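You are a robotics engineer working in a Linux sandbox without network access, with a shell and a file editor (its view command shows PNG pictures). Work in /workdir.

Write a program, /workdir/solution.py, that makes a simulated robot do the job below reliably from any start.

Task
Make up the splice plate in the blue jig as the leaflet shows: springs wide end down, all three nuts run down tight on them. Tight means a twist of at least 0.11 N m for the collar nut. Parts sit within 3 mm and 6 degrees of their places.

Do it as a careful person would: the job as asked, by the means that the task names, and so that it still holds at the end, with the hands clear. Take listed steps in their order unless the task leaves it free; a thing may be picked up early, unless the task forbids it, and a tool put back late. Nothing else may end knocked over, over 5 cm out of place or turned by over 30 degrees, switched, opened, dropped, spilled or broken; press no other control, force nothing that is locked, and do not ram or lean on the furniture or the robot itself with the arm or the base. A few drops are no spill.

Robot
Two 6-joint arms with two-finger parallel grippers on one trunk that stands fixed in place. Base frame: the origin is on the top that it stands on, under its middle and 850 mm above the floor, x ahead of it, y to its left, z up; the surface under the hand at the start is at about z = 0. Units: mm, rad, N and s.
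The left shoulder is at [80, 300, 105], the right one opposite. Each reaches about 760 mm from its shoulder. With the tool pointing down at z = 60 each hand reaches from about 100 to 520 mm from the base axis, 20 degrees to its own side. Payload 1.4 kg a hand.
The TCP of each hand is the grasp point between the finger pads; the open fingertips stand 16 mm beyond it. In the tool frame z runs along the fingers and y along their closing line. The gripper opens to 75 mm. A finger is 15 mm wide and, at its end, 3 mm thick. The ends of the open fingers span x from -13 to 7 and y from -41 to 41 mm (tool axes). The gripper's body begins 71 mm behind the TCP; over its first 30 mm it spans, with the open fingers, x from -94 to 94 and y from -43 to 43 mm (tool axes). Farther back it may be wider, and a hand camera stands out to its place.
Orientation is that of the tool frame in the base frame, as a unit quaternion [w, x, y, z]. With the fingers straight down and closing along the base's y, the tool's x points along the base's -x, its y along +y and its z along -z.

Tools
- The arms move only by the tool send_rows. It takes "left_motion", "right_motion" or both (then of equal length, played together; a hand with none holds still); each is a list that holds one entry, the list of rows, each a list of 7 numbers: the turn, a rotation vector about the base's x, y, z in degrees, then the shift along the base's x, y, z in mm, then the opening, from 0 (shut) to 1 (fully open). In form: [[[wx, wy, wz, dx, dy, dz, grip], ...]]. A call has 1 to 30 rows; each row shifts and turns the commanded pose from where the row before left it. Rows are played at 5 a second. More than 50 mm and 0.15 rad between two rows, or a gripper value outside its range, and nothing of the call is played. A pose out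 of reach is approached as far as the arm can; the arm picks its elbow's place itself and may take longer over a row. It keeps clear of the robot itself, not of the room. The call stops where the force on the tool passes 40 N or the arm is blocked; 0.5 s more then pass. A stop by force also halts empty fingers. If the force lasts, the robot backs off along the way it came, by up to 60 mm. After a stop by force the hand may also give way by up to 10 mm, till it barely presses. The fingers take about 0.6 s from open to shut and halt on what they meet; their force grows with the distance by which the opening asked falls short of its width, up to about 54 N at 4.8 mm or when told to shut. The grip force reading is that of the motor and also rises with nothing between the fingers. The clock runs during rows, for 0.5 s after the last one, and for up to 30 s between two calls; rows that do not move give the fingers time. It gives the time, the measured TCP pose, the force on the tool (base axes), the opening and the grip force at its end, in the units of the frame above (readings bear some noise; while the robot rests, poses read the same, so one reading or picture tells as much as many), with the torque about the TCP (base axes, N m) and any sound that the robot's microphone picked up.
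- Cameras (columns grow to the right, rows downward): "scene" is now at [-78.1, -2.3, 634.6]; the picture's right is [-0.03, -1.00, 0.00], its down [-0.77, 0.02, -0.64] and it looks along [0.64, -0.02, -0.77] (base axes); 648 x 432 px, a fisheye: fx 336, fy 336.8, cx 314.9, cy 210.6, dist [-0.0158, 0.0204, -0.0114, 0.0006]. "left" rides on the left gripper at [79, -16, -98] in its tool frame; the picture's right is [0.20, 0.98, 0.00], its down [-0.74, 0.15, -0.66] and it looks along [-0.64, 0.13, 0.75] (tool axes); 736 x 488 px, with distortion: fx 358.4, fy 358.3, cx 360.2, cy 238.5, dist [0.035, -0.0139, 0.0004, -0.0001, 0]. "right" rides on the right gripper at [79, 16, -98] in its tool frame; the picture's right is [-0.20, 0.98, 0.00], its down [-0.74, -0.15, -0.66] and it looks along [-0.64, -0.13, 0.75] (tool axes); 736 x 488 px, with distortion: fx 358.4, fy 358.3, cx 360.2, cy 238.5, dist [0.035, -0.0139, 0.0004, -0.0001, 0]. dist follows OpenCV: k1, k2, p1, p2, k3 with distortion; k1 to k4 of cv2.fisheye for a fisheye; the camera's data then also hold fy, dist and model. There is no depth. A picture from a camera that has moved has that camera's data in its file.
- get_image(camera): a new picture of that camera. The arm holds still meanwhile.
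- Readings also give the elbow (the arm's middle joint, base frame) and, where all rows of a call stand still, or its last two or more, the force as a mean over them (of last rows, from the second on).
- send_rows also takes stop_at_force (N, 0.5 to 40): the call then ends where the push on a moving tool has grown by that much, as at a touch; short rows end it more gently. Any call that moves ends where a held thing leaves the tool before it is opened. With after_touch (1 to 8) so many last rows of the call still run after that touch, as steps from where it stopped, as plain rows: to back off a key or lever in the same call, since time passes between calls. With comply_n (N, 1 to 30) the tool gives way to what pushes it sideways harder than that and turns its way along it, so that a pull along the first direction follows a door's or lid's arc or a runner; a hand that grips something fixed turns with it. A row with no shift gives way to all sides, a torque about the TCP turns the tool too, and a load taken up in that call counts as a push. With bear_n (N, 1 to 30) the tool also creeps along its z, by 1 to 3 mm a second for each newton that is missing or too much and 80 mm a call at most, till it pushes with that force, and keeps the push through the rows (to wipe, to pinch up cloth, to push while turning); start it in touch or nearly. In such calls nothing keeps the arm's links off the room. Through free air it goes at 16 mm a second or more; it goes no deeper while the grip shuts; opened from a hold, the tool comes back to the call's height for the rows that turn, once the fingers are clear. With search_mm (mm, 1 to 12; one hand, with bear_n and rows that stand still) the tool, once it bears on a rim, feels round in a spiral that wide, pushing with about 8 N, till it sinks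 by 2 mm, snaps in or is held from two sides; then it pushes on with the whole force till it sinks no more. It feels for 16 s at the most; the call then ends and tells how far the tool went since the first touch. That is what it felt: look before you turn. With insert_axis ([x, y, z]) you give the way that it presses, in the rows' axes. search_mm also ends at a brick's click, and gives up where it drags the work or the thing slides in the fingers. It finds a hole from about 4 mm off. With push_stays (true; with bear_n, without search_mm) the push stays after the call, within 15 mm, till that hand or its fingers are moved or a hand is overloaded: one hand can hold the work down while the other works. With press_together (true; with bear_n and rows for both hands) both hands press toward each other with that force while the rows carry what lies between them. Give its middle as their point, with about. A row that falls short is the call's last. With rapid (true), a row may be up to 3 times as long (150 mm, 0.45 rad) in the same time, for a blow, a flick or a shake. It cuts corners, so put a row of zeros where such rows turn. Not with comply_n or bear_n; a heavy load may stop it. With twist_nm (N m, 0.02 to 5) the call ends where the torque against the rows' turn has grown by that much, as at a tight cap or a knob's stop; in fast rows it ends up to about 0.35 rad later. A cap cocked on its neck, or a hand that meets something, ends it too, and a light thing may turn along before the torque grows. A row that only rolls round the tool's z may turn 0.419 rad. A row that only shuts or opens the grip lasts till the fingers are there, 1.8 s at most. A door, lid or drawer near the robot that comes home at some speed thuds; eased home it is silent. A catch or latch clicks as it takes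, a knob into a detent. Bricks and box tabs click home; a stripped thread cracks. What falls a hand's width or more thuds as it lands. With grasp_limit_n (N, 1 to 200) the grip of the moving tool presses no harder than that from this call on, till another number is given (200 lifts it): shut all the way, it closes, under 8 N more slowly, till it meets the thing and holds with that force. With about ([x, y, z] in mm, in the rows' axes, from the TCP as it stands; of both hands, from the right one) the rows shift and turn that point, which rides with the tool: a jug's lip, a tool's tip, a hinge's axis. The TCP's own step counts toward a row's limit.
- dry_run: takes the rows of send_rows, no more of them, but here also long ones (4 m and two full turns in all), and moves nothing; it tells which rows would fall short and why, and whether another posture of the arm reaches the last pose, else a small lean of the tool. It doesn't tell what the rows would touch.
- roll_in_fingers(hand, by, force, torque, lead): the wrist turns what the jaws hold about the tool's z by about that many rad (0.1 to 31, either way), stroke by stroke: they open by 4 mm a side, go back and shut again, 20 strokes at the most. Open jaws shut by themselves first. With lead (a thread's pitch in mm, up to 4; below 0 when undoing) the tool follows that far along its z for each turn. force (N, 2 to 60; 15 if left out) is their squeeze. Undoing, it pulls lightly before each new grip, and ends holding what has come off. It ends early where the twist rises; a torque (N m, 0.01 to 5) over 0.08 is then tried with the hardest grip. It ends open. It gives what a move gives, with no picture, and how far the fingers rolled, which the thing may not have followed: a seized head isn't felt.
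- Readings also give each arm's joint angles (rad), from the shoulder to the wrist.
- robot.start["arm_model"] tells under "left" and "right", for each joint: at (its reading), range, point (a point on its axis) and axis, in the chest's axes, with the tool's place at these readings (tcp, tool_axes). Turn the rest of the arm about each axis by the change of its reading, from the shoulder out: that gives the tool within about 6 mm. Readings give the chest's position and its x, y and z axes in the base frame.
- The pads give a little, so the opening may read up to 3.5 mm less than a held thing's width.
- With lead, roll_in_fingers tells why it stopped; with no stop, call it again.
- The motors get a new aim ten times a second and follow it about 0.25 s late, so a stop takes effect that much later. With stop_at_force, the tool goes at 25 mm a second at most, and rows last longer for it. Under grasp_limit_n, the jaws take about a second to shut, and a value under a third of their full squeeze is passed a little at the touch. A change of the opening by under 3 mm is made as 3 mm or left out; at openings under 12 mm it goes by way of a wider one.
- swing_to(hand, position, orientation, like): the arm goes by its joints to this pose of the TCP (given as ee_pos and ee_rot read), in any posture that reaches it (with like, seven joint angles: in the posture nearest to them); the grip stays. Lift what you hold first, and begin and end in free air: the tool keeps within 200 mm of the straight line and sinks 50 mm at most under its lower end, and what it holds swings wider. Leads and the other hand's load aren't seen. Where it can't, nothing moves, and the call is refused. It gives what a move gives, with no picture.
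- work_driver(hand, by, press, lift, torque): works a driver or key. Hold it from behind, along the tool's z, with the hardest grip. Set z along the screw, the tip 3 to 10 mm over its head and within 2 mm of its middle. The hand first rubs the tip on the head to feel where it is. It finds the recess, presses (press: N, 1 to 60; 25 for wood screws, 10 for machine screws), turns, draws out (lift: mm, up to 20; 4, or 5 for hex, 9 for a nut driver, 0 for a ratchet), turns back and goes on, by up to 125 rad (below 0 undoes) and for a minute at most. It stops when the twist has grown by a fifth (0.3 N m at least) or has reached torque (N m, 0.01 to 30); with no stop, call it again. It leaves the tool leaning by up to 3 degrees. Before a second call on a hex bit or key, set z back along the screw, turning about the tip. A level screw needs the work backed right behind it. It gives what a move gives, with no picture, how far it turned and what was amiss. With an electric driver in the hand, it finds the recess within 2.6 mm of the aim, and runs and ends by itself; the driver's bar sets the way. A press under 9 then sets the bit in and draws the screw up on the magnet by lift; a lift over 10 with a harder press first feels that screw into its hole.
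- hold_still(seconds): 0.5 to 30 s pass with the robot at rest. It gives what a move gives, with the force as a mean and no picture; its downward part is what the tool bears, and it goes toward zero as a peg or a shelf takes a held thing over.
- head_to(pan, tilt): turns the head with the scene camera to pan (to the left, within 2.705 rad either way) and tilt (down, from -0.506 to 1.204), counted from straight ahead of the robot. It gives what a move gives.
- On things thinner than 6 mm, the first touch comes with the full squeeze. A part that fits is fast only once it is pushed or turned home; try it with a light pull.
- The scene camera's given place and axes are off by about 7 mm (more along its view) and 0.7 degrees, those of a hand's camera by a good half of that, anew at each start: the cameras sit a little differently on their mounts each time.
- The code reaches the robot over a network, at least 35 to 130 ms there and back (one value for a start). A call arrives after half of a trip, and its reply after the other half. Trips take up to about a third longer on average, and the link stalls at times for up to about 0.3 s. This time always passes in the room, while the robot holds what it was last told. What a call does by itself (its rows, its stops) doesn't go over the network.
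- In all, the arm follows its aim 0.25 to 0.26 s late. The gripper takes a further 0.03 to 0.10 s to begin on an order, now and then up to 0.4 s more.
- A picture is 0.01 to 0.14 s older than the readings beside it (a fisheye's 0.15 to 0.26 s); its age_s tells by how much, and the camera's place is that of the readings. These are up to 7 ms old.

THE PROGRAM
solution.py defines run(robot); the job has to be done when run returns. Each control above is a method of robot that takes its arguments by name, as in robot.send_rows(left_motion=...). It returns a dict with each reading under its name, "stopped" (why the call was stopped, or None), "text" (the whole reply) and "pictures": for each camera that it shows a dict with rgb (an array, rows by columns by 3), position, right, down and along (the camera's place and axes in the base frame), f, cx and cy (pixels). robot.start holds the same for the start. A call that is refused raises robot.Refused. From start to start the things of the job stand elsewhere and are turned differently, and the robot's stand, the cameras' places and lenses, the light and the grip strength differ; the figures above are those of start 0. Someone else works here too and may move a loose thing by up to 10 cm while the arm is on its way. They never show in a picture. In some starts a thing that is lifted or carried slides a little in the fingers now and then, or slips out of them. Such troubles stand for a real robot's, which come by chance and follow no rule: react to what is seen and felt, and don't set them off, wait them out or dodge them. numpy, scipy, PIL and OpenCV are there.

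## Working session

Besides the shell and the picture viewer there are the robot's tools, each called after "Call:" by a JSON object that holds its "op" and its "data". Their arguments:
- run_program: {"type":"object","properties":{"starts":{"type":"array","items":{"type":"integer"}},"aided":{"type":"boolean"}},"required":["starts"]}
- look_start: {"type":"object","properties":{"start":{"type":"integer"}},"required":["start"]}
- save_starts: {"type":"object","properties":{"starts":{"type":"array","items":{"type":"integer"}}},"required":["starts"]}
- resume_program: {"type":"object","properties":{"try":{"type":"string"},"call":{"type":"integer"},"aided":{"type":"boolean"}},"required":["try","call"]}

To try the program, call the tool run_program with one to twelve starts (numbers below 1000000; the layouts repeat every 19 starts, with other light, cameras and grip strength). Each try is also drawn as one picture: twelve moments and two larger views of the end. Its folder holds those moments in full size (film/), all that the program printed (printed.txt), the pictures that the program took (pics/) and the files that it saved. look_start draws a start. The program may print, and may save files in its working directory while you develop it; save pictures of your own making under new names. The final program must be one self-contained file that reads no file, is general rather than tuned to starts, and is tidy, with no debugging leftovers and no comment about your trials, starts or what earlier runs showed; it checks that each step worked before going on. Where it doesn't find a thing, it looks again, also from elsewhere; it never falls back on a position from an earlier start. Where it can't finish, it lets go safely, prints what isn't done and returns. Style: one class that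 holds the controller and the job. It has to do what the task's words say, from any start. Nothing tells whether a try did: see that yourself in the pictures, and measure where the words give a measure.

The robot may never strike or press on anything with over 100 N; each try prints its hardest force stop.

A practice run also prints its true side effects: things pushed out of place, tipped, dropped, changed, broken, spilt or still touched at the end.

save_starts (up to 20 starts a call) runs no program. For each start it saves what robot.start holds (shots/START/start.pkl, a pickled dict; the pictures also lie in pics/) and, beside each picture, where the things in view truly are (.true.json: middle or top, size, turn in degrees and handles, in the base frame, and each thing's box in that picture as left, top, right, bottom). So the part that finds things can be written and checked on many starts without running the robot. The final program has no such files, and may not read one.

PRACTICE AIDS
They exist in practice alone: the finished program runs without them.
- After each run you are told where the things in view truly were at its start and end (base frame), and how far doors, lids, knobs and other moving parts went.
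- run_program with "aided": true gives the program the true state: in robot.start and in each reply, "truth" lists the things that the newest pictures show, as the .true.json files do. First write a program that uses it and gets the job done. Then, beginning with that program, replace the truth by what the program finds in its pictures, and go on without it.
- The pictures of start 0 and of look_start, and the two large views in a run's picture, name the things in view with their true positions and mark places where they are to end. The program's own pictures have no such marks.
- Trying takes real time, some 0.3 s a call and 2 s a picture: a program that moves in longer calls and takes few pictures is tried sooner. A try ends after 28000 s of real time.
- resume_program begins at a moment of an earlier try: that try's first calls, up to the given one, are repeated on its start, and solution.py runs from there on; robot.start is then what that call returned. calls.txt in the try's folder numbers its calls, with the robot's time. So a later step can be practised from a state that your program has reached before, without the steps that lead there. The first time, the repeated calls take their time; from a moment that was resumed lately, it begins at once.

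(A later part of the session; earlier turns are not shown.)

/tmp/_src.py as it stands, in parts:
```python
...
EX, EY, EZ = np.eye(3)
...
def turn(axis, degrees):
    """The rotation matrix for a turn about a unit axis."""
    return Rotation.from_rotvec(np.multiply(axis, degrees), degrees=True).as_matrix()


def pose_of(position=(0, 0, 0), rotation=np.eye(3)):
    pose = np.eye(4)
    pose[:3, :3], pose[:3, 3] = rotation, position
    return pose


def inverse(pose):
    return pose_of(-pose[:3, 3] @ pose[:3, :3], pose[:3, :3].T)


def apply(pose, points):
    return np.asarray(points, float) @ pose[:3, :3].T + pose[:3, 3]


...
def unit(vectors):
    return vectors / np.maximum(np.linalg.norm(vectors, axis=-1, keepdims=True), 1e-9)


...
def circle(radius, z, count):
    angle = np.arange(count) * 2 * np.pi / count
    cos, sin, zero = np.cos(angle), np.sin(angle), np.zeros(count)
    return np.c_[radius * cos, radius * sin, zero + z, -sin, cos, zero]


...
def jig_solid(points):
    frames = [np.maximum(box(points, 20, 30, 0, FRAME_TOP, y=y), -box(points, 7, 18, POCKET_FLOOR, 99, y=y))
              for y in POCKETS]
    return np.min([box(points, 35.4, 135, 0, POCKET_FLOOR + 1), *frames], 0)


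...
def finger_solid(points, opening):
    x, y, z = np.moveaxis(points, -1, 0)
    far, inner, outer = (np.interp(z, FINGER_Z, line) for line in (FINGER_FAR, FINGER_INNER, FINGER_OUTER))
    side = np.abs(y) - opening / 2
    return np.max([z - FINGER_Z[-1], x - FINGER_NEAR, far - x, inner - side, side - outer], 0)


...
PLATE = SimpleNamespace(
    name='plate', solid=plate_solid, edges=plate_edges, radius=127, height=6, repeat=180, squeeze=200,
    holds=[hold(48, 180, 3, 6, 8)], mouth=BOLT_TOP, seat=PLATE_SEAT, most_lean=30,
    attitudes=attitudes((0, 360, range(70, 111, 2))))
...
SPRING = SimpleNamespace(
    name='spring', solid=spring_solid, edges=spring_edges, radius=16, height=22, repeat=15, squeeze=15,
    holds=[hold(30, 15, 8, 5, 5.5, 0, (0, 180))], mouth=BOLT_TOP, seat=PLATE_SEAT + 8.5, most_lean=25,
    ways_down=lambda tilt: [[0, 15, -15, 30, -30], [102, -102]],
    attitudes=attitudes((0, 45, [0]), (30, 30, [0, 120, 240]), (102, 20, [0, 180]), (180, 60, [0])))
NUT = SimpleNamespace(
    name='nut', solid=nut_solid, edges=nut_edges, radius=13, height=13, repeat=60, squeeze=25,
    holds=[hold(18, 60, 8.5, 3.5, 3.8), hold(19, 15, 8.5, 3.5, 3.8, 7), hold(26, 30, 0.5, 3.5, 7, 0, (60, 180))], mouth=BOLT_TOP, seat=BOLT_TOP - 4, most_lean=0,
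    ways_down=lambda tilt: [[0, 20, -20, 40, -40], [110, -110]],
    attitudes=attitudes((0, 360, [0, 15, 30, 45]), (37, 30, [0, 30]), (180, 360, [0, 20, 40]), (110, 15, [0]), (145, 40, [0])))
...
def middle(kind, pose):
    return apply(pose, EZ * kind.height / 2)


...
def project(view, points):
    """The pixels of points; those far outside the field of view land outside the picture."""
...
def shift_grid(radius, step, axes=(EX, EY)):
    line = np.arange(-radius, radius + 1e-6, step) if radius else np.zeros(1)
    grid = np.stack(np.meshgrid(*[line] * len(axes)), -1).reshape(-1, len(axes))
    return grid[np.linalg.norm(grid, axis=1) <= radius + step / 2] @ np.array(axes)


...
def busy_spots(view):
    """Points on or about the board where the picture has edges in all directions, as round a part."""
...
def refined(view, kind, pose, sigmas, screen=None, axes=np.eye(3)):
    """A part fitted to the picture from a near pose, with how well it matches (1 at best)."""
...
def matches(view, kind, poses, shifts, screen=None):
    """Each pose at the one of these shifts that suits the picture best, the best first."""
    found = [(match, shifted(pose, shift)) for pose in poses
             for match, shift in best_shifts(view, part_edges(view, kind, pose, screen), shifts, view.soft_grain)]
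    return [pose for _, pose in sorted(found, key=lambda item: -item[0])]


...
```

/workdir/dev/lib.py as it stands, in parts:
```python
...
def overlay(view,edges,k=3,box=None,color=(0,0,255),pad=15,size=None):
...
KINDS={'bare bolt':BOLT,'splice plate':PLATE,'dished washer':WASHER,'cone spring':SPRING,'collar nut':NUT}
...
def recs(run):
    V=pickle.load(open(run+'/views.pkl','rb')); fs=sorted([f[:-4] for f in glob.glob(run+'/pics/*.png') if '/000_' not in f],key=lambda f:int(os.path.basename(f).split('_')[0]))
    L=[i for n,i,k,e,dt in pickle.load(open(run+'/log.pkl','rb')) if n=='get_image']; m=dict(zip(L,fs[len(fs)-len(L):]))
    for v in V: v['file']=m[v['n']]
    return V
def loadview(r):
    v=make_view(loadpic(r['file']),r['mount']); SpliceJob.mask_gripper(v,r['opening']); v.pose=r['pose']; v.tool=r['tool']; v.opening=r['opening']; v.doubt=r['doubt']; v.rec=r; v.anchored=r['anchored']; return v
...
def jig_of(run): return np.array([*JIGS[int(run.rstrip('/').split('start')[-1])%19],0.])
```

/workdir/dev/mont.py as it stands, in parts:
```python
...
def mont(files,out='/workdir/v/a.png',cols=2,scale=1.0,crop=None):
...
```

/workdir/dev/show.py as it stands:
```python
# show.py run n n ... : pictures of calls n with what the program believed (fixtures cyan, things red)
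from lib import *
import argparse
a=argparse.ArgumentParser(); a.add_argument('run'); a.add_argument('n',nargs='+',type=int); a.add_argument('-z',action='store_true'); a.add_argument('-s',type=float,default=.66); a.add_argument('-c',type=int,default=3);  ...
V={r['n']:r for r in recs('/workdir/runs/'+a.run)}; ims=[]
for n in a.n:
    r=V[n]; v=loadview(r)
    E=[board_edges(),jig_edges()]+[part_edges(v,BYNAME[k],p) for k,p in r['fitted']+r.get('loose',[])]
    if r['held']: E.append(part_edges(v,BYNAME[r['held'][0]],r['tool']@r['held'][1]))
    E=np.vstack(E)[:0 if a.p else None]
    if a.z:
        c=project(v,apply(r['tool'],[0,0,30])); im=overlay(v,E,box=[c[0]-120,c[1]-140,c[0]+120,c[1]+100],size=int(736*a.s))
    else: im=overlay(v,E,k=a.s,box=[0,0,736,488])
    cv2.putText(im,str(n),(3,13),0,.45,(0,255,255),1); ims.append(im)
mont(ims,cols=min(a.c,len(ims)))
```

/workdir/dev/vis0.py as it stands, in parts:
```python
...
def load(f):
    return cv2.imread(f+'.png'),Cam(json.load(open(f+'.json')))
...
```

View /workdir/start0/pics/000_scene.png

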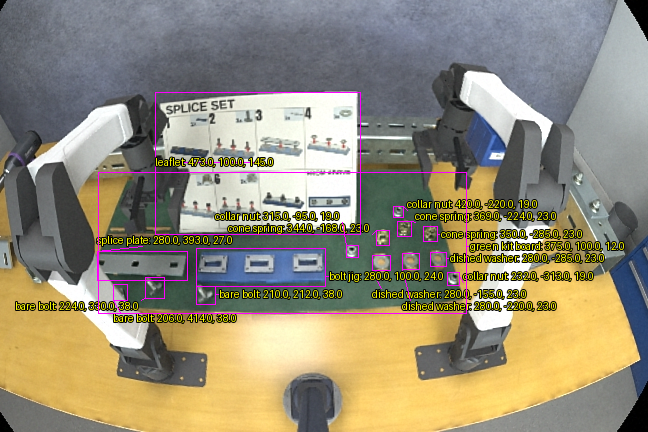

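```bash
cd /workdir; ls runs/012_start16 runs/012_start16/film; cat runs/012_start16/dev.txt | cut -c1-260 | tail -70
```

```text
runs/012_start16:
calls.txt
ck_end.pkl
ck_nutheld.pkl
ck_nutset.pkl
dev.txt
film
film.png
log.pkl
pics
printed.txt
solution.py
views.pkl

runs/012_start16/film:
00_0s.png
01_18s.png
02_44s.png
03_61s.png
04_85s.png
05_106s.png
06_128s.png
07_163s.png
08_192s.png
09_246s.png
10_407s.png
11_478s.png
  99  adv 3 short -0.2 miss [-1.6  0.1 -0.2 -0.   0.3  0. ] F [2.1, -0.9, 1.3]
 101 t=124 taken          l [   1.1 -260.1   68.3] [-0.7  0.5] yaw 30 F [-3.5, 5.1, -2.0] w 35.0 16.4
 103  load 0.57 d [ 1.  -0.1 -0.1  0.1  0.6 -0. ] washer [ -4.5   3.  111.9] lean 1.6 yaw -59 | true [ -4.   3. 109.] tilt 2 yaw -149.0 jump [-0.8 -0.1  0.5]
 103  bolt 0.30 bolt [-0.6  0.3 52. ] lean 0.5 yaw 90 | true [ 0.  1. 52.] tilt 0 yaw -90.0
 109  adv 6 short -0.4 miss [ 0.3 -0.5 -0.4 -0.3 -0.1 -0.2] F [0.8, -0.6, 1.2]
 110  load 0.57 d [ 0.3 -0.  -0.   0.1  1.1 -0. ] washer [ 0.   0.4 85.6] lean 0.8 yaw -60 | true [ 0.  1. 84.] tilt 0 yaw -150.0 jump [ 0.4  0.4 -0.6]
 116  adv 6 short 0.4 miss [-0.3 -0.3  0.4 -0.4 -0.2 -0.3] F [0.7, -0.7, 0.0]
 123  adv 7 short 6.4 miss [-0.6 -0.1  6.4 -0.4 -0.2 -0.1] F [3.8, -2.4, 11.9]
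 123 t=141 set_in True    l [-1.6  0.8 61. ] [-1.7  1. ] yaw -30 F [3.8, -2.4, 11.9] w 35.0 16.2
    rest washer [-1.1  0.4 47.9] lean 0.4 yaw -60 | true [ 0.  2. 44.] tilt 0 yaw -150.0
 126  plan spring 0 ('left', 'lean', -25, 'lvl', 8, 'open', 41, 'direct')
 129  locate True 0.93 spring [  91.9 -248.9   22.8] lean 0.2 yaw 93 | true [  93. -249.   23.] tilt 0 yaw 87.0
 129  plan spring 0 ('left', 'lean', -20, 'lvl', 8, 'open', 49, 'direct')
 131  locate True 0.83 spring [  92.8 -249.5   22.1] lean 0.2 yaw 89 | true [  93. -249.   23.] tilt 0 yaw 87.0
 136  adv 5 short 0.3 miss [-0.6 -0.4  0.  -0.2  0.   0.3] F [-1.0, -0.2, 0.1]
 138 t=164 taken          l [  89.7 -254.4   60.1] [-19.1  -5.2] yaw -162 F [-0.5, -0.6, -2.3] w 30.1 14.7
 140  load 0.89 d [-0.2  0.1 -0.1  0.1 -4.4 -0.9] spring [  2.    2.5 122. ] lean 8.0 yaw 165 | true [  1.   0. 121.] tilt 8 yaw 162.0 jump [ 1.  -0.1 -0.6]
 140  bolt 0.15 bolt [-0.6  0.3 52. ] lean 0.5 yaw 90 | true [ 0.  1. 52.] tilt 0 yaw -90.0
 146  adv 6 short 0.4 miss [ 0.2 -0.1  0.4  0.1 -0.1  0.2] F [-0.8, 1.0, 0.8]
 147  load 0.87 d [-0.3  0.2  0.3 -0.3 -0.7 -0.2] spring [-0.5  0.4 96. ] lean 0.7 yaw 166 | true [-2.  0. 95.] tilt 1 yaw 163.0 jump [-0.3 -0.1 -0. ]
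 156  adv 9 short 0.4 miss [ 0.7 -0.6  0.4  0.1  0.  -0. ] F [-0.3, 0.0, 1.7]
 165  adv 9 short 3.0 miss [ 0.3  3.3  3.   1.1 -0.3 -0.4] F [-0.1, -3.8, 10.8]
 165 t=187 set_in True    l [-0.1 -2.7 65.3] [  1.1 -25.4] yaw -88 F [-0.1, -3.8, 10.8] w 30.1 15.1
    rest spring [-0.1  4.  56.6] lean 1.2 yaw 165 | true [-1.  4. 57.] tilt 0 yaw 162.0
 168  plan nut 0 ('left', 'lean', 0, 'lvl', 8.5, 'open', 29, 'direct')
 170  locate True 0.89 nut [ 66.9 -37.1  19.2] lean 0.2 yaw 35 | true [ 67. -36.  19.] tilt 0 yaw 155.0
 170  plan nut 0 ('left', 'lean', 0, 'lvl', 8.5, 'open', 29, 'direct')
 172  locate True 0.88 nut [ 66.9 -36.2  19. ] lean 0.2 yaw 33 | true [ 67. -36.  19.] tilt 0 yaw 155.0
 176  adv 4 short 0.1 miss [ 0.1 -1.3  0.1 -0.4  0.1 -0.3] F [-0.8, -0.4, 2.0]
 178 t=203 taken          l [ 68.7 -39.3  61. ] [-0.3  0.7] yaw -85 F [0.1, 0.1, -1.8] w 19.8 21.3
CHECKPOINT nutheld 179
 181  load 0.60 d [-0.3 -0.2  0.1 -0.1  0.2 -0. ] nut [  0.8   1.5 119. ] lean 0.7 yaw 90 | true [  0.   1. 118.] tilt 1 yaw -149.0 jump [ 0.2 -0.3  0.3]
 181  bolt 0.29 bolt [-0.6  0.3 52. ] lean 0.5 yaw 90 | true [ 0.  1. 52.] tilt 0 yaw -90.0
 186  adv 5 short 0.4 miss [ 0.3 -0.1  0.4 -0.1 -0.1  0.2] F [1.9, -0.9, -0.1]
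 187  load 0.60 d [ 0.4 -0.  -0.9 -0.1 -0.5 -0.1] nut [-0.   0.6 93.6] lean 0.4 yaw 90 | true [ 1.  1. 91.] tilt 0 yaw -148.0 jump [-0.9  0.   0.8]
 194  adv 7 short 7.2 miss [-0.9  0.3  7.2  0.   0.2  0.2] F [2.2, -4.4, 11.0]
 194 t=217 set_in True    l [  1.6   0.3 101. ] [0.2 0.1] yaw -28 F [2.2, -4.4, 11.0] w 19.8 21.8
 195  load 0.57 d [ 0.3 -0.1 -0.4 -0.1 -0.2 -0.1] nut [-0.3  0.4 86.3] lean 0.2 yaw 90 | true [ 1.  1. 84.] tilt 0 yaw -148.0 jump [-0.  -0.3  0.2]
CHECKPOINT nutset 196
 196 t=218 start          l [  1.5  -0.1 101.2] [0.2 0.4] yaw -28 F [2.6, -2.2, 11.0] w 19.8 21.1
     ["left joints allow a turn about the tool's z of: [2.269, -2.094]"]
     [-0.01, -0.06, 0.03] [(' plate', array([ 0.,  0., 40.]), 0, 90.0), ('washer', array([ 1.,  3., 44.]), 0, -151.0), ('spring', array([ 0.,  4., 57.]), 0, 162.0), ('e bolt', array([ 0.,  1., 52.]), 0, -90.0), ('ar nut', array([ 1.,  1., 84.]), 0, -148.0)]
 197 t=246 roll           l [ 2.1 -2.8 99.1] [-0.5  0.1] yaw -22 F [2.8, -0.8, 1.1] w 31.9 0.1
     ['fingers rolled: 6.301', 'strokes: 4']
     [0.0, -0.02, 0.05] [(' plate', array([-1.,  0., 40.]), 0, 88.0), ('washer', array([ 1.,  2., 44.]), 0, -152.0), ('spring', array([ 0.,  3., 57.]), 0, 160.0), ('e bolt', array([ 0.,  0., 52.]), 0, -92.0), ('ar nut', array([ 0.,  0., 82.]), 0, -143.0)]
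 199 t=284 roll           l [ 1.7 -2.7 95.5] [-0.9 -0.6] yaw -28 F [1.2, -2.0, 0.9] w 32.2 0.0
     ['fingers rolled: 6.301', 'strokes: 6']
     [-0.01, 0.01, 0.01] [(' plate', array([-1.,  0., 40.]), 0, 89.0), ('washer', array([ 0.,  2., 44.]), 0, -152.0), ('spring', array([ 0.,  3., 57.]), 0, 161.0), ('e bolt', array([ 0.,  0., 52.]), 0, -92.0), ('ar nut', array([ 0.,  0., 80.]), 0, -120.0)]
 200 t=327 roll           l [ 1.9 -0.6 92.5] [-0.4 -0.1] yaw 34 F [-2.1, 2.2, -0.8] w 28.8 0.0
     ['fingers rolled: 6.301', 'strokes: 5']
     [-0.07, -0.04, -0.01] [(' plate', array([-1.,  0., 40.]), 0, 89.0), ('washer', array([ 0.,  2., 44.]), 0, -151.0), ('spring', array([ 0.,  3., 57.]), 0, 161.0), ('e bolt', array([ 0.,  0., 52.]), 0, -92.0), ('ar nut', array([ 0.,  0., 78.]), 0, -130.0)]
 201 t=365 roll           l [-0.8  2.  92.1] [-1.1  0.2] yaw -99 F [2.6, -2.2, 0.7] w 39.4 0.1
     ['fingers rolled: 6.301', 'strokes: 5']
     [0.0, -0.03, 0.06] [(' plate', array([-1., -1., 40.]), 0, 88.0), ('washer', array([ 0.,  2., 44.]), 0, -152.0), ('spring', array([ 0.,  2., 57.]), 0, 161.0), ('e bolt', array([ 0.,  0., 52.]), 0, -92.0), ('ar nut', array([ 0.,  0., 77.]), 0, -115.0)]
 202 t=407 roll           l [-2.2 -1.4 90.9] [-1.3  1. ] yaw -104 F [1.6, -1.9, -1.0] w 51.1 0.0
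     ['fingers rolled: 6.301', 'strokes: 5']
     [-0.08, -0.04, 0.01] [(' plate', array([-1.,  0., 40.]), 0, 88.0), ('washer', array([ 0.,  2., 44.]), 0, -152.0), ('spring', array([ 0.,  3., 57.]), 0, 161.0), ('e bolt', array([ 0.,  0., 52.]), 0, -92.0), ('ar nut', array([ 0.,  0., 75.]), 0, -76.0)]
   STOP 204 roll_in_fingers the twist at the wrist rose to the torque asked for
 204 t=450 roll           l [ 0.4 -1.8 89.1] [-1.1 -0.6] yaw -10 F [-2.0, 1.4, -0.6] w 28.8 0.0
     ['fingers rolled: 3.979', 'strokes: 6', 'stopped: the twist at the wrist rose to the torque asked for']
     [0.02, 0.02, -0.01] [(' plate', array([-1., -1., 40.]), 0, 90.0), ('washer', array([ 0.,  2., 44.]), 0, -150.0), ('spring', array([-1.,  2., 57.]), 0, 162.0), ('e bolt', array([-1.,  0., 52.]), 0, -90.0), ('ar nut', array([-1.,  0., 74.]), 0, 101.0)]
   STOP 205 roll_in_fingers the twist at the wrist rose to the torque asked for
 205 t=465 roll           l [ 0.9 -4.  89. ] [-1.8 -0.5] yaw -53 F [2.7, -1.9, 1.1] w 31.9 0.1
     ['fingers rolled: 0.716', 'strokes: 2', 'stopped: the twist at the wrist rose to the torque asked for']
     [0.0, -0.04, -0.05] [(' plate', array([-1., -1., 40.]), 0, 88.0), ('washer', array([ 0.,  2., 44.]), 0, -152.0), ('spring', array([ 0.,  3., 57.]), 0, 161.0), ('e bolt', array([ 0.,  0., 52.]), 0, -92.0), ('ar nut', array([ 0.,  0., 74.]), 0, 99.0)]
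   STOP 206 roll_in_fingers the twist at the wrist rose to the torque asked for
 206 t=477 roll           l [-1.1 -3.1 89.2] [-2.2 -0.9] yaw -57 F [-1.4, 1.3, -0.6] w 28.5 0.0
     ['fingers rolled: 0.0', 'strokes: 2', 'stopped: the twist at the wrist rose to the torque asked for']
     [0.02, 0.0, -0.06] [(' plate', array([-1.,  0., 40.]), 0, 89.0), ('washer', array([ 0.,  2., 44.]), 0, -152.0), ('spring', array([ 0.,  3., 57.]), 0, 161.0), ('e bolt', array([ 0.,  0., 52.]), 0, -91.0), ('ar nut', array([ 0.,  0., 74.]), 0, 99.0)]
CHECKPOINT end 208
```

View /workdir/runs/012_start16/film.png

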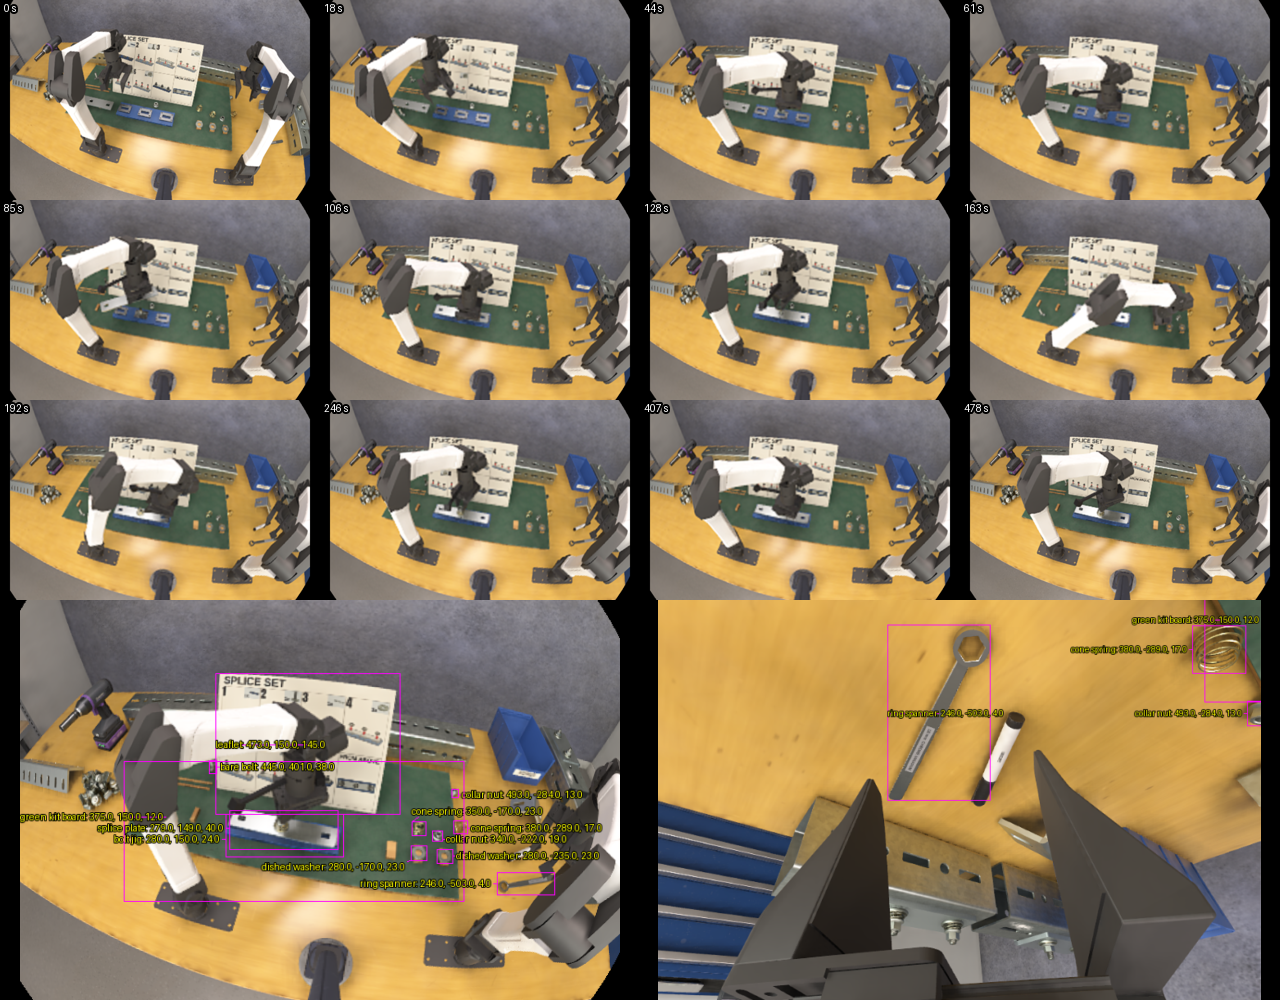

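```bash
cd /workdir; cat runs/012_start16/printed.txt | cut -c1-400 | tail -30; cat runs/012_start16/calls.txt | tail -20; ls v
```

```text
189 212.9 s send_rows
190 213.7 s send_rows
191 214.4 s send_rows
192 215.2 s send_rows
193 215.9 s send_rows
194 216.7 s send_rows
195 216.7 s get_image
196 217.6 s send_rows
197 246.1 s roll_in_fingers
198 246.1 s get_image
199 283.8 s roll_in_fingers
200 327.4 s roll_in_fingers
201 365.4 s roll_in_fingers
202 406.8 s roll_in_fingers
203 406.9 s get_image
204 450.1 s roll_in_fingers
205 464.8 s roll_in_fingers
206 477.0 s roll_in_fingers
207 477.0 s get_image
208 478.4 s send_rows
a.png
b.png
```

```bash
cd /workdir; cat dev/mont.py; ls runs/002_start11 runs/002_start11/pics runs/003_start0/pics | head -80
```

```text
import sys,cv2,numpy as np
def mont(files,out='/workdir/v/a.png',cols=2,scale=1.0,crop=None):
    ims=[]
    for f in files:
        im=cv2.imread(f) if isinstance(f,str) else f
        if crop: im=im[crop[1]:crop[3],crop[0]:crop[2]]
        im=cv2.resize(im,None,fx=scale,fy=scale,interpolation=cv2.INTER_CUBIC if scale>1 else cv2.INTER_AREA)
        if isinstance(f,str): cv2.putText(im,f.split('/')[-1][:-4],(3,13),0,0.45,(0,255,255),1)
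        ims.append(im)
    H=max(i.shape[0] for i in ims);W=max(i.shape[1] for i in ims)
    ims=[cv2.copyMakeBorder(i,0,H-i.shape[0],0,W-i.shape[1],0) for i in ims]
    while len(ims)%cols: ims.append(ims[0]*0)
    cv2.imwrite(out,np.vstack([np.hstack(ims[i:i+cols]) for i in range(0,len(ims),cols)]))
if __name__=='__main__':
    import argparse
    a=argparse.ArgumentParser();a.add_argument('f',nargs='+');a.add_argument('-c',type=int,default=2);a.add_argument('-s',type=float,default=1);a.add_argument('-o',default='/workdir/v/a.png');a.add_argument('-k',type=int,nargs=4)
    a=a.parse_args();mont(a.f,a.o,a.c,a.s,a.k)
runs/002_start11:
pics

runs/002_start11/pics:
000_left.json
000_left.png
000_right.json
000_right.png
000_scene.json
000_scene.png

runs/003_start0/pics:
000_left.json
000_left.png
000_right.json
000_right.png
000_scene.json
000_scene.png
003_left.json
003_left.png
006_left.json
006_left.png
009_left.json
009_left.png
011_left.json
011_left.png
013_left.json
013_left.png
015_left.json
015_left.png
018_left.json
018_left.png
021_left.json
021_left.png
023_left.json
023_left.png
026_left.json
026_left.png
028_right.json
028_right.png
030_right.json
030_right.png
032_right.json
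032_right.png
035_right.json
035_right.png
037_right.json
037_right.png
039_scene.json
039_scene.png
```

```bash
cd /workdir; python dev/mont.py runs/003_start0/pics/0{03,06,09,11,13,15,18,21,23}_left.png -c 3 -s 0.55
```

```text
(no output)
```

View /workdir/v/a.png

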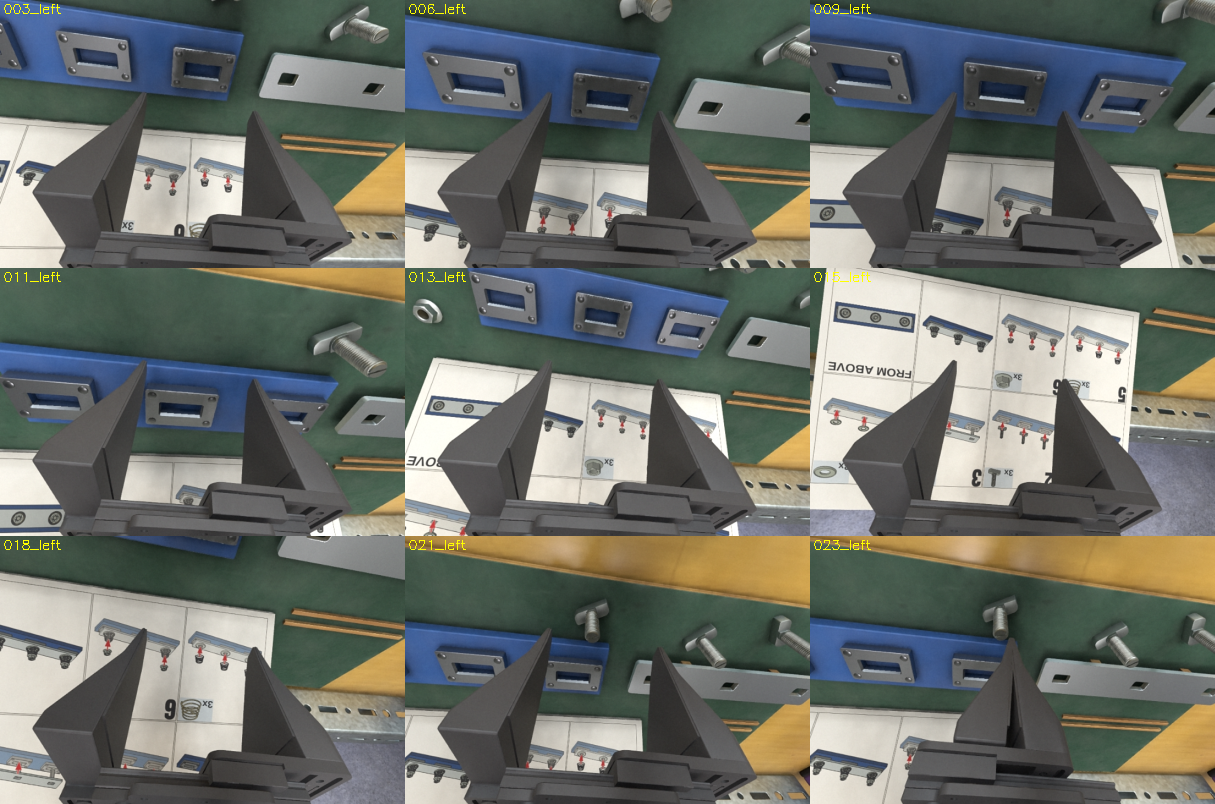

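```bash
cd /workdir; cat dev/tune.py; python - <<'E'
import pickle
L=pickle.load(open('/workdir/runs/012_start16/log.pkl','rb'))
for t in L[-1][3]['truth']: print(t)
print(L[-3][3]['text'][:1500])
E
```

```text
from lib import *
def cases(kind,runs=('009_start1','009_start5','009_start8','009_start11','009_start18'),maxd=235):
    out=[]
    for run in runs:
        J=jig_of(run)
        for r in recs('/workdir/runs/'+run):
            v=None
            for t in r['truth']:
                if KINDS.get(t['name']) is not kind or t['tilt']>2: continue
                c=np.array(t['centre'])-J; c[2]=t['foot_top_z'][0]
                if np.linalg.norm(r['pose'][:3,3]-c)>maxd: continue
                v=v or loadview(r); P=pose_of(c,turn(EZ,t['yaw']))
                if support(v,part_edges(v,kind,P))[1]<.85: continue
                out.append([v,P,P])
    return out
def refit(c,kind,search=True):
    v,P0,P=c[:3]
    if search:
        g=cv2.GaussianBlur(v.grain,(0,0),1.); best=(-1,None)
        for yaw in (range(0,360,30) if kind is SPRING else [0]):
            Q=P0@pose_of((0,0,0),turn(EZ,yaw)); b=best_shifts(v,part_edges(v,kind,Q),shift_grid(5,.5),g)
            if b and b[0][0]>best[0]: best=(b[0][0],shifted(Q,b[0][1]))
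        P=c[1]=best[1]; c.append(P0)
    c[2]=fit_pose([v],lambda v,p:part_edges(v,kind,p),P,c[1],spread(3,3,.7,.5,.5,20),(3,2,2))
def cost(C,kind):
    tot=0;n=0
    for v,P0,P,*_ in C:
        e=part_edges(v,kind,P); k=len(trace(v,e)[0]); p,d,g=find_edges(v,e,2); tot+=np.exp(-.5*(d/.5)**2).sum(); n+=k
    return tot/n
def tune(C,kind,keys,rounds=3):
    for it in range(rounds):
        for k in keys:
            st={'turns':.04,'flat':.1,'hr':.4}.get(k,.15); x0=D[k]; sc=[]
            for j in range(-4,5): D[k]=x0+j*st; sc.append(cost(C,kind))
            D[k]=round(x0+(np.argmax(np.convolve(sc,[.25,.5,.25],'same'))-4)*st,2)
        for c in C: refit(c,kind,False)
        print({k:float(D[k]) for k in keys},round(cost(C,kind),3))
def show(C,kind,n=4,size=370): return [overlay(v,part_edges(v,kind,P),size=size,pad=6) for v,_,P,*_ in sorted(C,key=lambda c:np.linalg.norm(c[0].pose[:3,3]-c[2][:3,3]))[:n]]
if __name__=='__main__':
    ims=[]
    for kind,keys in [(BOLT,['head','hw','hl','hr','shank','tip','cham']),(NUT,['fr','ft','hb','hm','ht','hu','bore','bz','af']),(SPRING,['r0','r1','turns','wire','flat','z0','z1'])]:
        C=cases(kind,maxd=250)[:20]
        for c in C: refit(c,kind)
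        print(kind.name,len(C),cost(C,kind)); tune(C,kind,keys,2); ims+=show(C,kind)
        print(np.array([step_between(c[3],c[2])[[0,1,2,5]] for c in C]).T.round(1))
    mont(ims,cols=4)
{'name': 'splice plate', 'centre': [279.0, 149.0, 40.0], 'size': [250.0, 48.0, 6.0], 'yaw': 88.0, 'tilt': 2, 'foot_top_z': [36.0, 44.0]}
{'name': 'bare bolt', 'centre': [445.0, 401.0, 38.0], 'size': [34.0, 12.0, 52.0], 'yaw': -2.0, 'tilt': 0, 'foot_top_z': [12.0, 64.0]}
{'name': 'dished washer', 'centre': [280.0, 152.0, 45.0], 'size': [36.0, 36.0, 3.0], 'yaw': -152.0, 'tilt': 2, 'foot_top_z': [42.0, 47.0]}
{'name': 'cone spring', 'centre': [279.0, 153.0, 57.0], 'size': [33.0, 31.0, 22.0], 'yaw': 160.0, 'tilt': 2, 'foot_top_z': [45.0, 69.0]}
{'name': 'bare bolt', 'centre': [222.0, 448.0, 38.0], 'size': [34.0, 12.0, 52.0], 'yaw': -94.0, 'tilt': 0, 'foot_top_z': [12.0, 64.0]}
{'name': 'dished washer', 'centre': [280.0, -170.0, 23.0], 'size': [36.0, 36.0, 3.0], 'yaw': -90.0, 'tilt': 0, 'foot_top_z': [21.0, 24.0]}
{'name': 'cone spring', 'centre': [350.0, -170.0, 23.0], 'size': [33.0, 31.0, 22.0], 'yaw': -90.0, 'tilt': 0, 'foot_top_z': [12.0, 34.0]}
{'name': 'bare bolt', 'centre': [279.0, 150.0, 52.0], 'size': [34.0, 12.0, 52.0], 'yaw': -92.0, 'tilt': 2, 'foot_top_z': [26.0, 78.0]}
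{'name': 'dished washer', 'centre': [280.0, -235.0, 23.0], 'size': [36.0, 36.0, 3.0], 'yaw': -90.0, 'tilt': 0, 'foot_top_z': [21.0, 24.0]}
{'name': 'cone spring', 'centre': [380.0, -289.0, 17.0], 'size': [33.0, 31.0, 22.0], 'yaw': 177.0, 'tilt': 28, 'foot_top_z': [0.0, 34.0]}
{'name': 'collar nut', 'centre': [278.0, 150.0, 74.0], 'size': [26.0, 25.0, 13.0], 'yaw': 99.0, 'tilt': 2, 'foot_top_z': [67.0, 82.0]}
{'name': 'collar nut', 'centre': [340.0, -222.0, 19.0], 'size': [26.0, 25.0, 13.0], 'yaw': -20.0, 'tilt': 0, 'foot_top_z': [12.0, 25.0]}
{'name': 'collar nut', 'centre': [493.0, -284.0, 13.0], 'size': [26.0, 25.0, 13.0], 'yaw': -150.0, 'tilt': 40, 'foot_top_z': [-3.0, 29.0]}
{'name': 'bolt jig', 'centre': [280.0, 150.0, 24.0], 'size': [270.0, 72.0, 24.0], 'yaw': -90.0, 'tilt': 0, 'foot_top_z': [12.0, 36.0]}
{'name': 'green kit board', 'centre': [375.0, 150.0, 12.0], 'size': [850.0, 390.0, 24.0], 'yaw': -90.0, 'tilt': 0, 'foot_top_z': [0.0, 24.0]}
{'name': 'leaflet', 'centre': [473.0, 150.0, 145.0], 'size': [420.0, 193.0, 265.0], 'yaw': -90.0, 'tilt': 0, 'foot_top_z': [12.0, 277.0]}
time_s: 477.0
left_ee_pos: [276.6, 145.9, 87.1]
left_ee_rot: [0.015, 0.473, 0.881, 0.005]
left_wrist_force: [-1.4, 1.3, -0.6]
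left_mean force: [-1.72, 1.61, -0.76]
left_wrist_torque: [0.02, 0.0, -0.06]
left_width: 28.5
left_gripper_force: 0.0
left_joint angles: [0.679, 0.119, 0.0, 1.847, 1.148, 1.587, -0.307]
left_elbow: [100.1, 268.0, 367.1]
right_ee_pos: [203.4, -419.3, 170.8]
right_ee_rot: [0.101, 0.346, 0.932, -0.036]
right_wrist_force: [-0.2, 0.7, -0.9]
right_mean force: [0.01, -0.08, 0.0]
right_wrist_torque: [0.0, -0.01, 0.0]
right_width: 75.0
right_gripper_force: 0.1
right_joint angles: [-0.696, -0.335, 0.0, 1.902, 1.358, 1.571, 0.014]
right_elbow: [9.0, -257.0, 354.1]
chest position: [0.1, 0.0, 105.0]
chest axes: [[1.0, 0.0, 0.0], [0.0, 1.0, 0.0], [0.0, 0.0, 1.0]]
head pan, tilt: [0.201, 0.901]
fingers rolled: 0.0
strokes: 2
stopped: the twist at the wrist rose to the torque asked for
```

```bash
cd /workdir; python dev/show.py 012_start16 172 187 195 198 203 207 -z -s .6 -c 3 && cp v/a.png v/b.png && python dev/show.py 012_start16 172 187 195 198 203 207 -z -s .6 -c 3 -p
```

```text
(no output)
```

View /workdir/v/a.png

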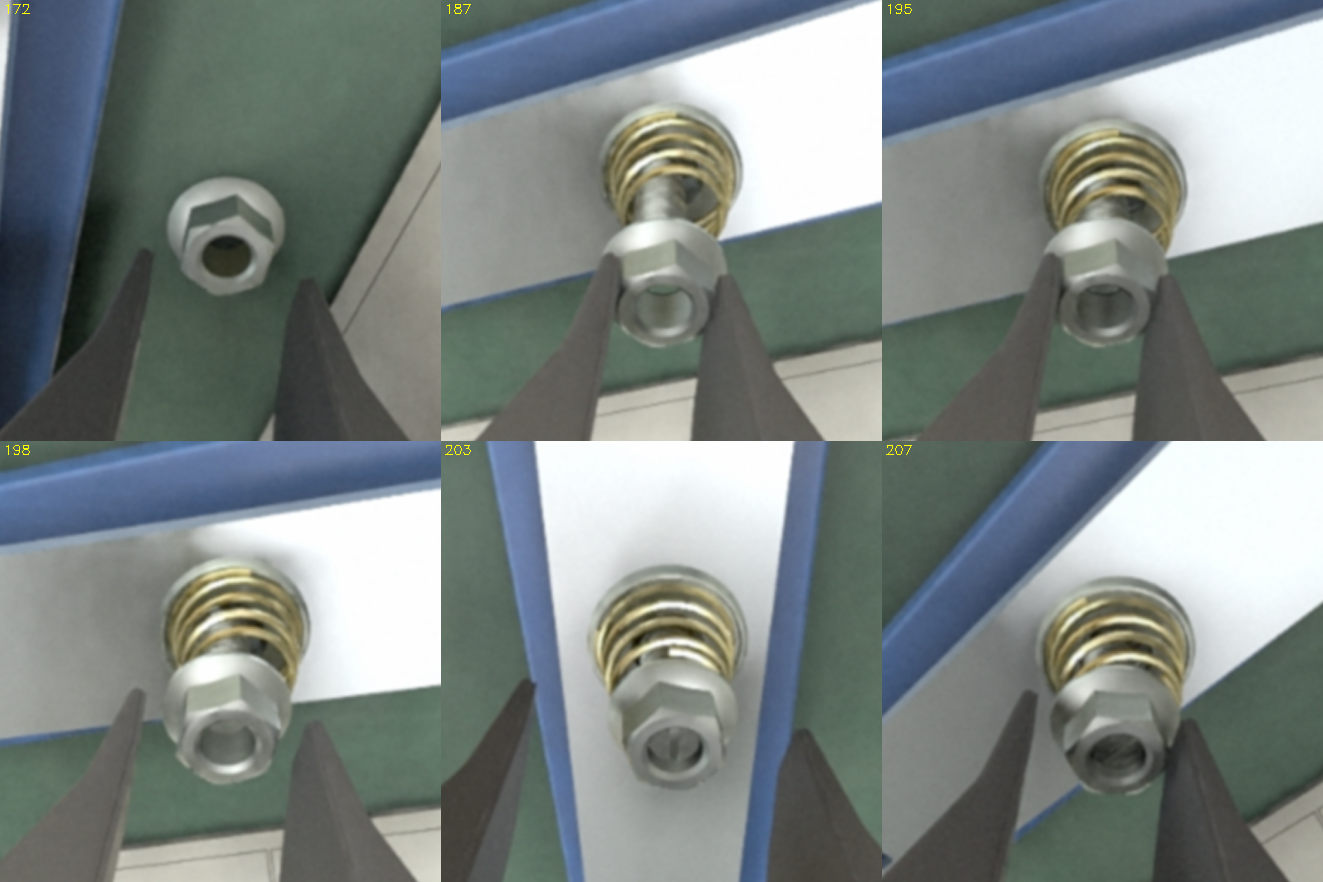

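```bash
cd /workdir/dev; cat > bias.py <<'E'
from lib import *
import collections
out=collections.defaultdict(list)
for run in sorted(glob.glob('/workdir/runs/01[012]_*')):
    J=jig_of(run)
    for r in recs(run):
        if r['tag']=='calibrate': continue
        v=None
        for t in r['truth']:
            k=KINDS.get(t['name'])
            if k is None or t['tilt']>3: continue
            c=np.array(t['centre'])-J; ray=c-r['pose'][:3,3]; d=np.linalg.norm(ray)
            if d>200: continue
            held=r['held'] and r['held'][0]==k.name and np.linalg.norm(middle(k,r['tool']@r['held'][1])-c)<12
            fitted=not held and jig_solid(c*[1,1,0]+[0,0,5])<0
            if fitted and k is not PLATE: continue
            v=v or loadview(r); w=SimpleNamespace(**{**vars(v),'clear':np.ones_like(v.clear)})
            scr=lambda p: finger_solid(apply(inverse(v.tool),p),v.opening)-.8
            P=[pose_of(c-EZ*k.height/2,turn(EZ,t['yaw']+y)) for y in (range(0,360,30) if k is SPRING else [0,30] if k is NUT else [0])]
            P=matches(w,k,P,shift_grid(4,.5),scr)
            if not P: continue
            f=refined(w,k,P[0],(4,4,4,1,1,10),scr); f=refined(w,k,f.pose,(4,4,4,1,1,10),scr)
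            if f.share<.8 or f.match<.4: continue
            e=middle(k,f.pose)-c; u=ray/d; side=unit(np.cross(u,EZ)); up=np.cross(side,u)
            out[k.name,'held' if held else 'fitted' if fitted else 'loose'].append([e@u,e@up,e@side,e[2],d,f.match])
for k,a in sorted(out.items()):
    a=np.array(a); print(k,len(a),'along/up/side/z',np.median(a,0),'sd',a.std(0)[:4])
E
time python bias.py
```

```text
('bolt', 'held') 47 along/up/side/z [ -0.77   0.82  -0.22   1.17 132.68   0.6 ] sd [1.45 0.5  0.42 1.13]
('bolt', 'loose') 75 along/up/side/z [  0.12   0.74   0.09   0.24 172.66   0.66] sd [2.03 0.65 0.81 1.75]
('nut', 'held') 14 along/up/side/z [ -1.85   0.6    0.15   2.17 133.69   0.59] sd [1.84 0.58 0.44 1.71]
('nut', 'loose') 14 along/up/side/z [ -1.95   0.75   0.04   1.62 163.68   0.84] sd [0.97 0.78 0.79 1.03]
('plate', 'fitted') 16 along/up/side/z [ -2.16   0.23   0.58   2.06 175.94   0.73] sd [0.62 0.25 0.57 0.54]
('spring', 'held') 5 along/up/side/z [  1.31   0.96  -0.4   -0.32 130.19   0.79] sd [1.52 0.88 0.8  0.65]
('spring', 'loose') 18 along/up/side/z [  1.34   0.38   1.46  -0.77 181.12   0.85] sd [1.27 1.23 1.27 1.37]
('washer', 'held') 30 along/up/side/z [ -1.14   0.87  -0.3    1.29 134.04   0.57] sd [2.23 0.43 0.41 1.65]
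('washer', 'loose') 22 along/up/side/z [ -0.7   -0.04   1.74  -0.15 165.24   0.84] sd [1.7  1.59 1.25 1.28]
real	0m21.082s
user	0m19.992s
sys	0m0.564s
```

```bash
cd /workdir/dev
python - <<'E'
from lib import *
V=[r for r in recs('/workdir/runs/009_start11') if r['tag']!='cal']
print([(r['n'],r['tag']) for r in V])
ims=[]
for r in V[:9]:
    v=loadview(r); im=overlay(v,np.zeros((0,6)),k=.66,box=[0,0,736,488])
    for s in busy_spots(v): cv2.circle(im,tuple((project(v,s)*.66).astype(int)),9,(0,0,255),1)
    ims.append(im)
mont(ims,cols=3)
E
```

```text
[(25, 'survey'), (27, 'survey'), (29, 'survey'), (31, 'survey'), (33, 'survey'), (35, 'survey'), (38, 'survey'), (40, 'survey'), (42, 'survey'), (44, ('close', {'name': 'dished washer', 'centre': [280.0, -105.0, 23.0], 'size': [36.0, 36.0, 3.0], 'yaw': -90.0, 'tilt': 0, 'foot_top_z': [21.0, 24.0]})), (46, ('close', {'name': 'dished washer', 'centre': [280.0, -105.0, 23.0], 'size': [36.0, 36.0, 3.0], 'yaw': -90.0, 'tilt': 0, 'foot_top_z': [21.0, 24.0]})), (48, ('close', {'name': 'cone spring', 'centre': [350.0, -105.0, 23.0], 'size': [33.0, 31.0, 22.0], 'yaw': -90.0, 'tilt': 0, 'foot_top_z': [12.0, 34.0]})), (50, ('close', {'name': 'cone spring', 'centre': [350.0, -105.0, 23.0], 'size': [33.0, 31.0, 22.0], 'yaw': -90.0, 'tilt': 0, 'foot_top_z': [12.0, 34.0]})), (52, ('close', {'name': 'collar nut', 'centre': [348.0, -51.0, 19.0], 'size': [26.0, 25.0, 13.0], 'yaw': -71.0, 'tilt': 0, 'foot_top_z': [12.0, 25.0]})), (54, ('close', {'name': 'collar nut', 'centre': [348.0, -51.0, 19.0], 'size': [26.0, 25.0, 13.0], 'yaw': -71.0, 'tilt': 0, 'foot_top_z': [12.0, 25.0]})), (57, ('close', {'name': 'bare bolt', 'centre': [211.0, 371.0, 38.0], 'size': [34.0, 12.0, 52.0], 'yaw': -57.0, 'tilt': 0, 'foot_top_z': [12.0, 64.0]})), (59, ('close',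 {'name': 'bare bolt', 'centre': [211.0, 371.0, 38.0], 'size': [34.0, 12.0, 52.0], 'yaw': -57.0, 'tilt': 0, 'foot_top_z': [12.0, 64.0]})), (61, ('close', {'name': 'splice plate', 'centre': [280.0, 443.0, 27.0], 'size': [250.0, 48.0, 6.0], 'yaw': -90.0, 'tilt': 0, 'foot_top_z': [24.0, 30.0]})), (63, ('close', {'name': 'splice plate', 'centre': [280.0, 443.0, 27.0], 'size': [250.0, 48.0, 6.0], 'yaw': -90.0, 'tilt': 0, 'foot_top_z': [24.0, 30.0]}))]
```

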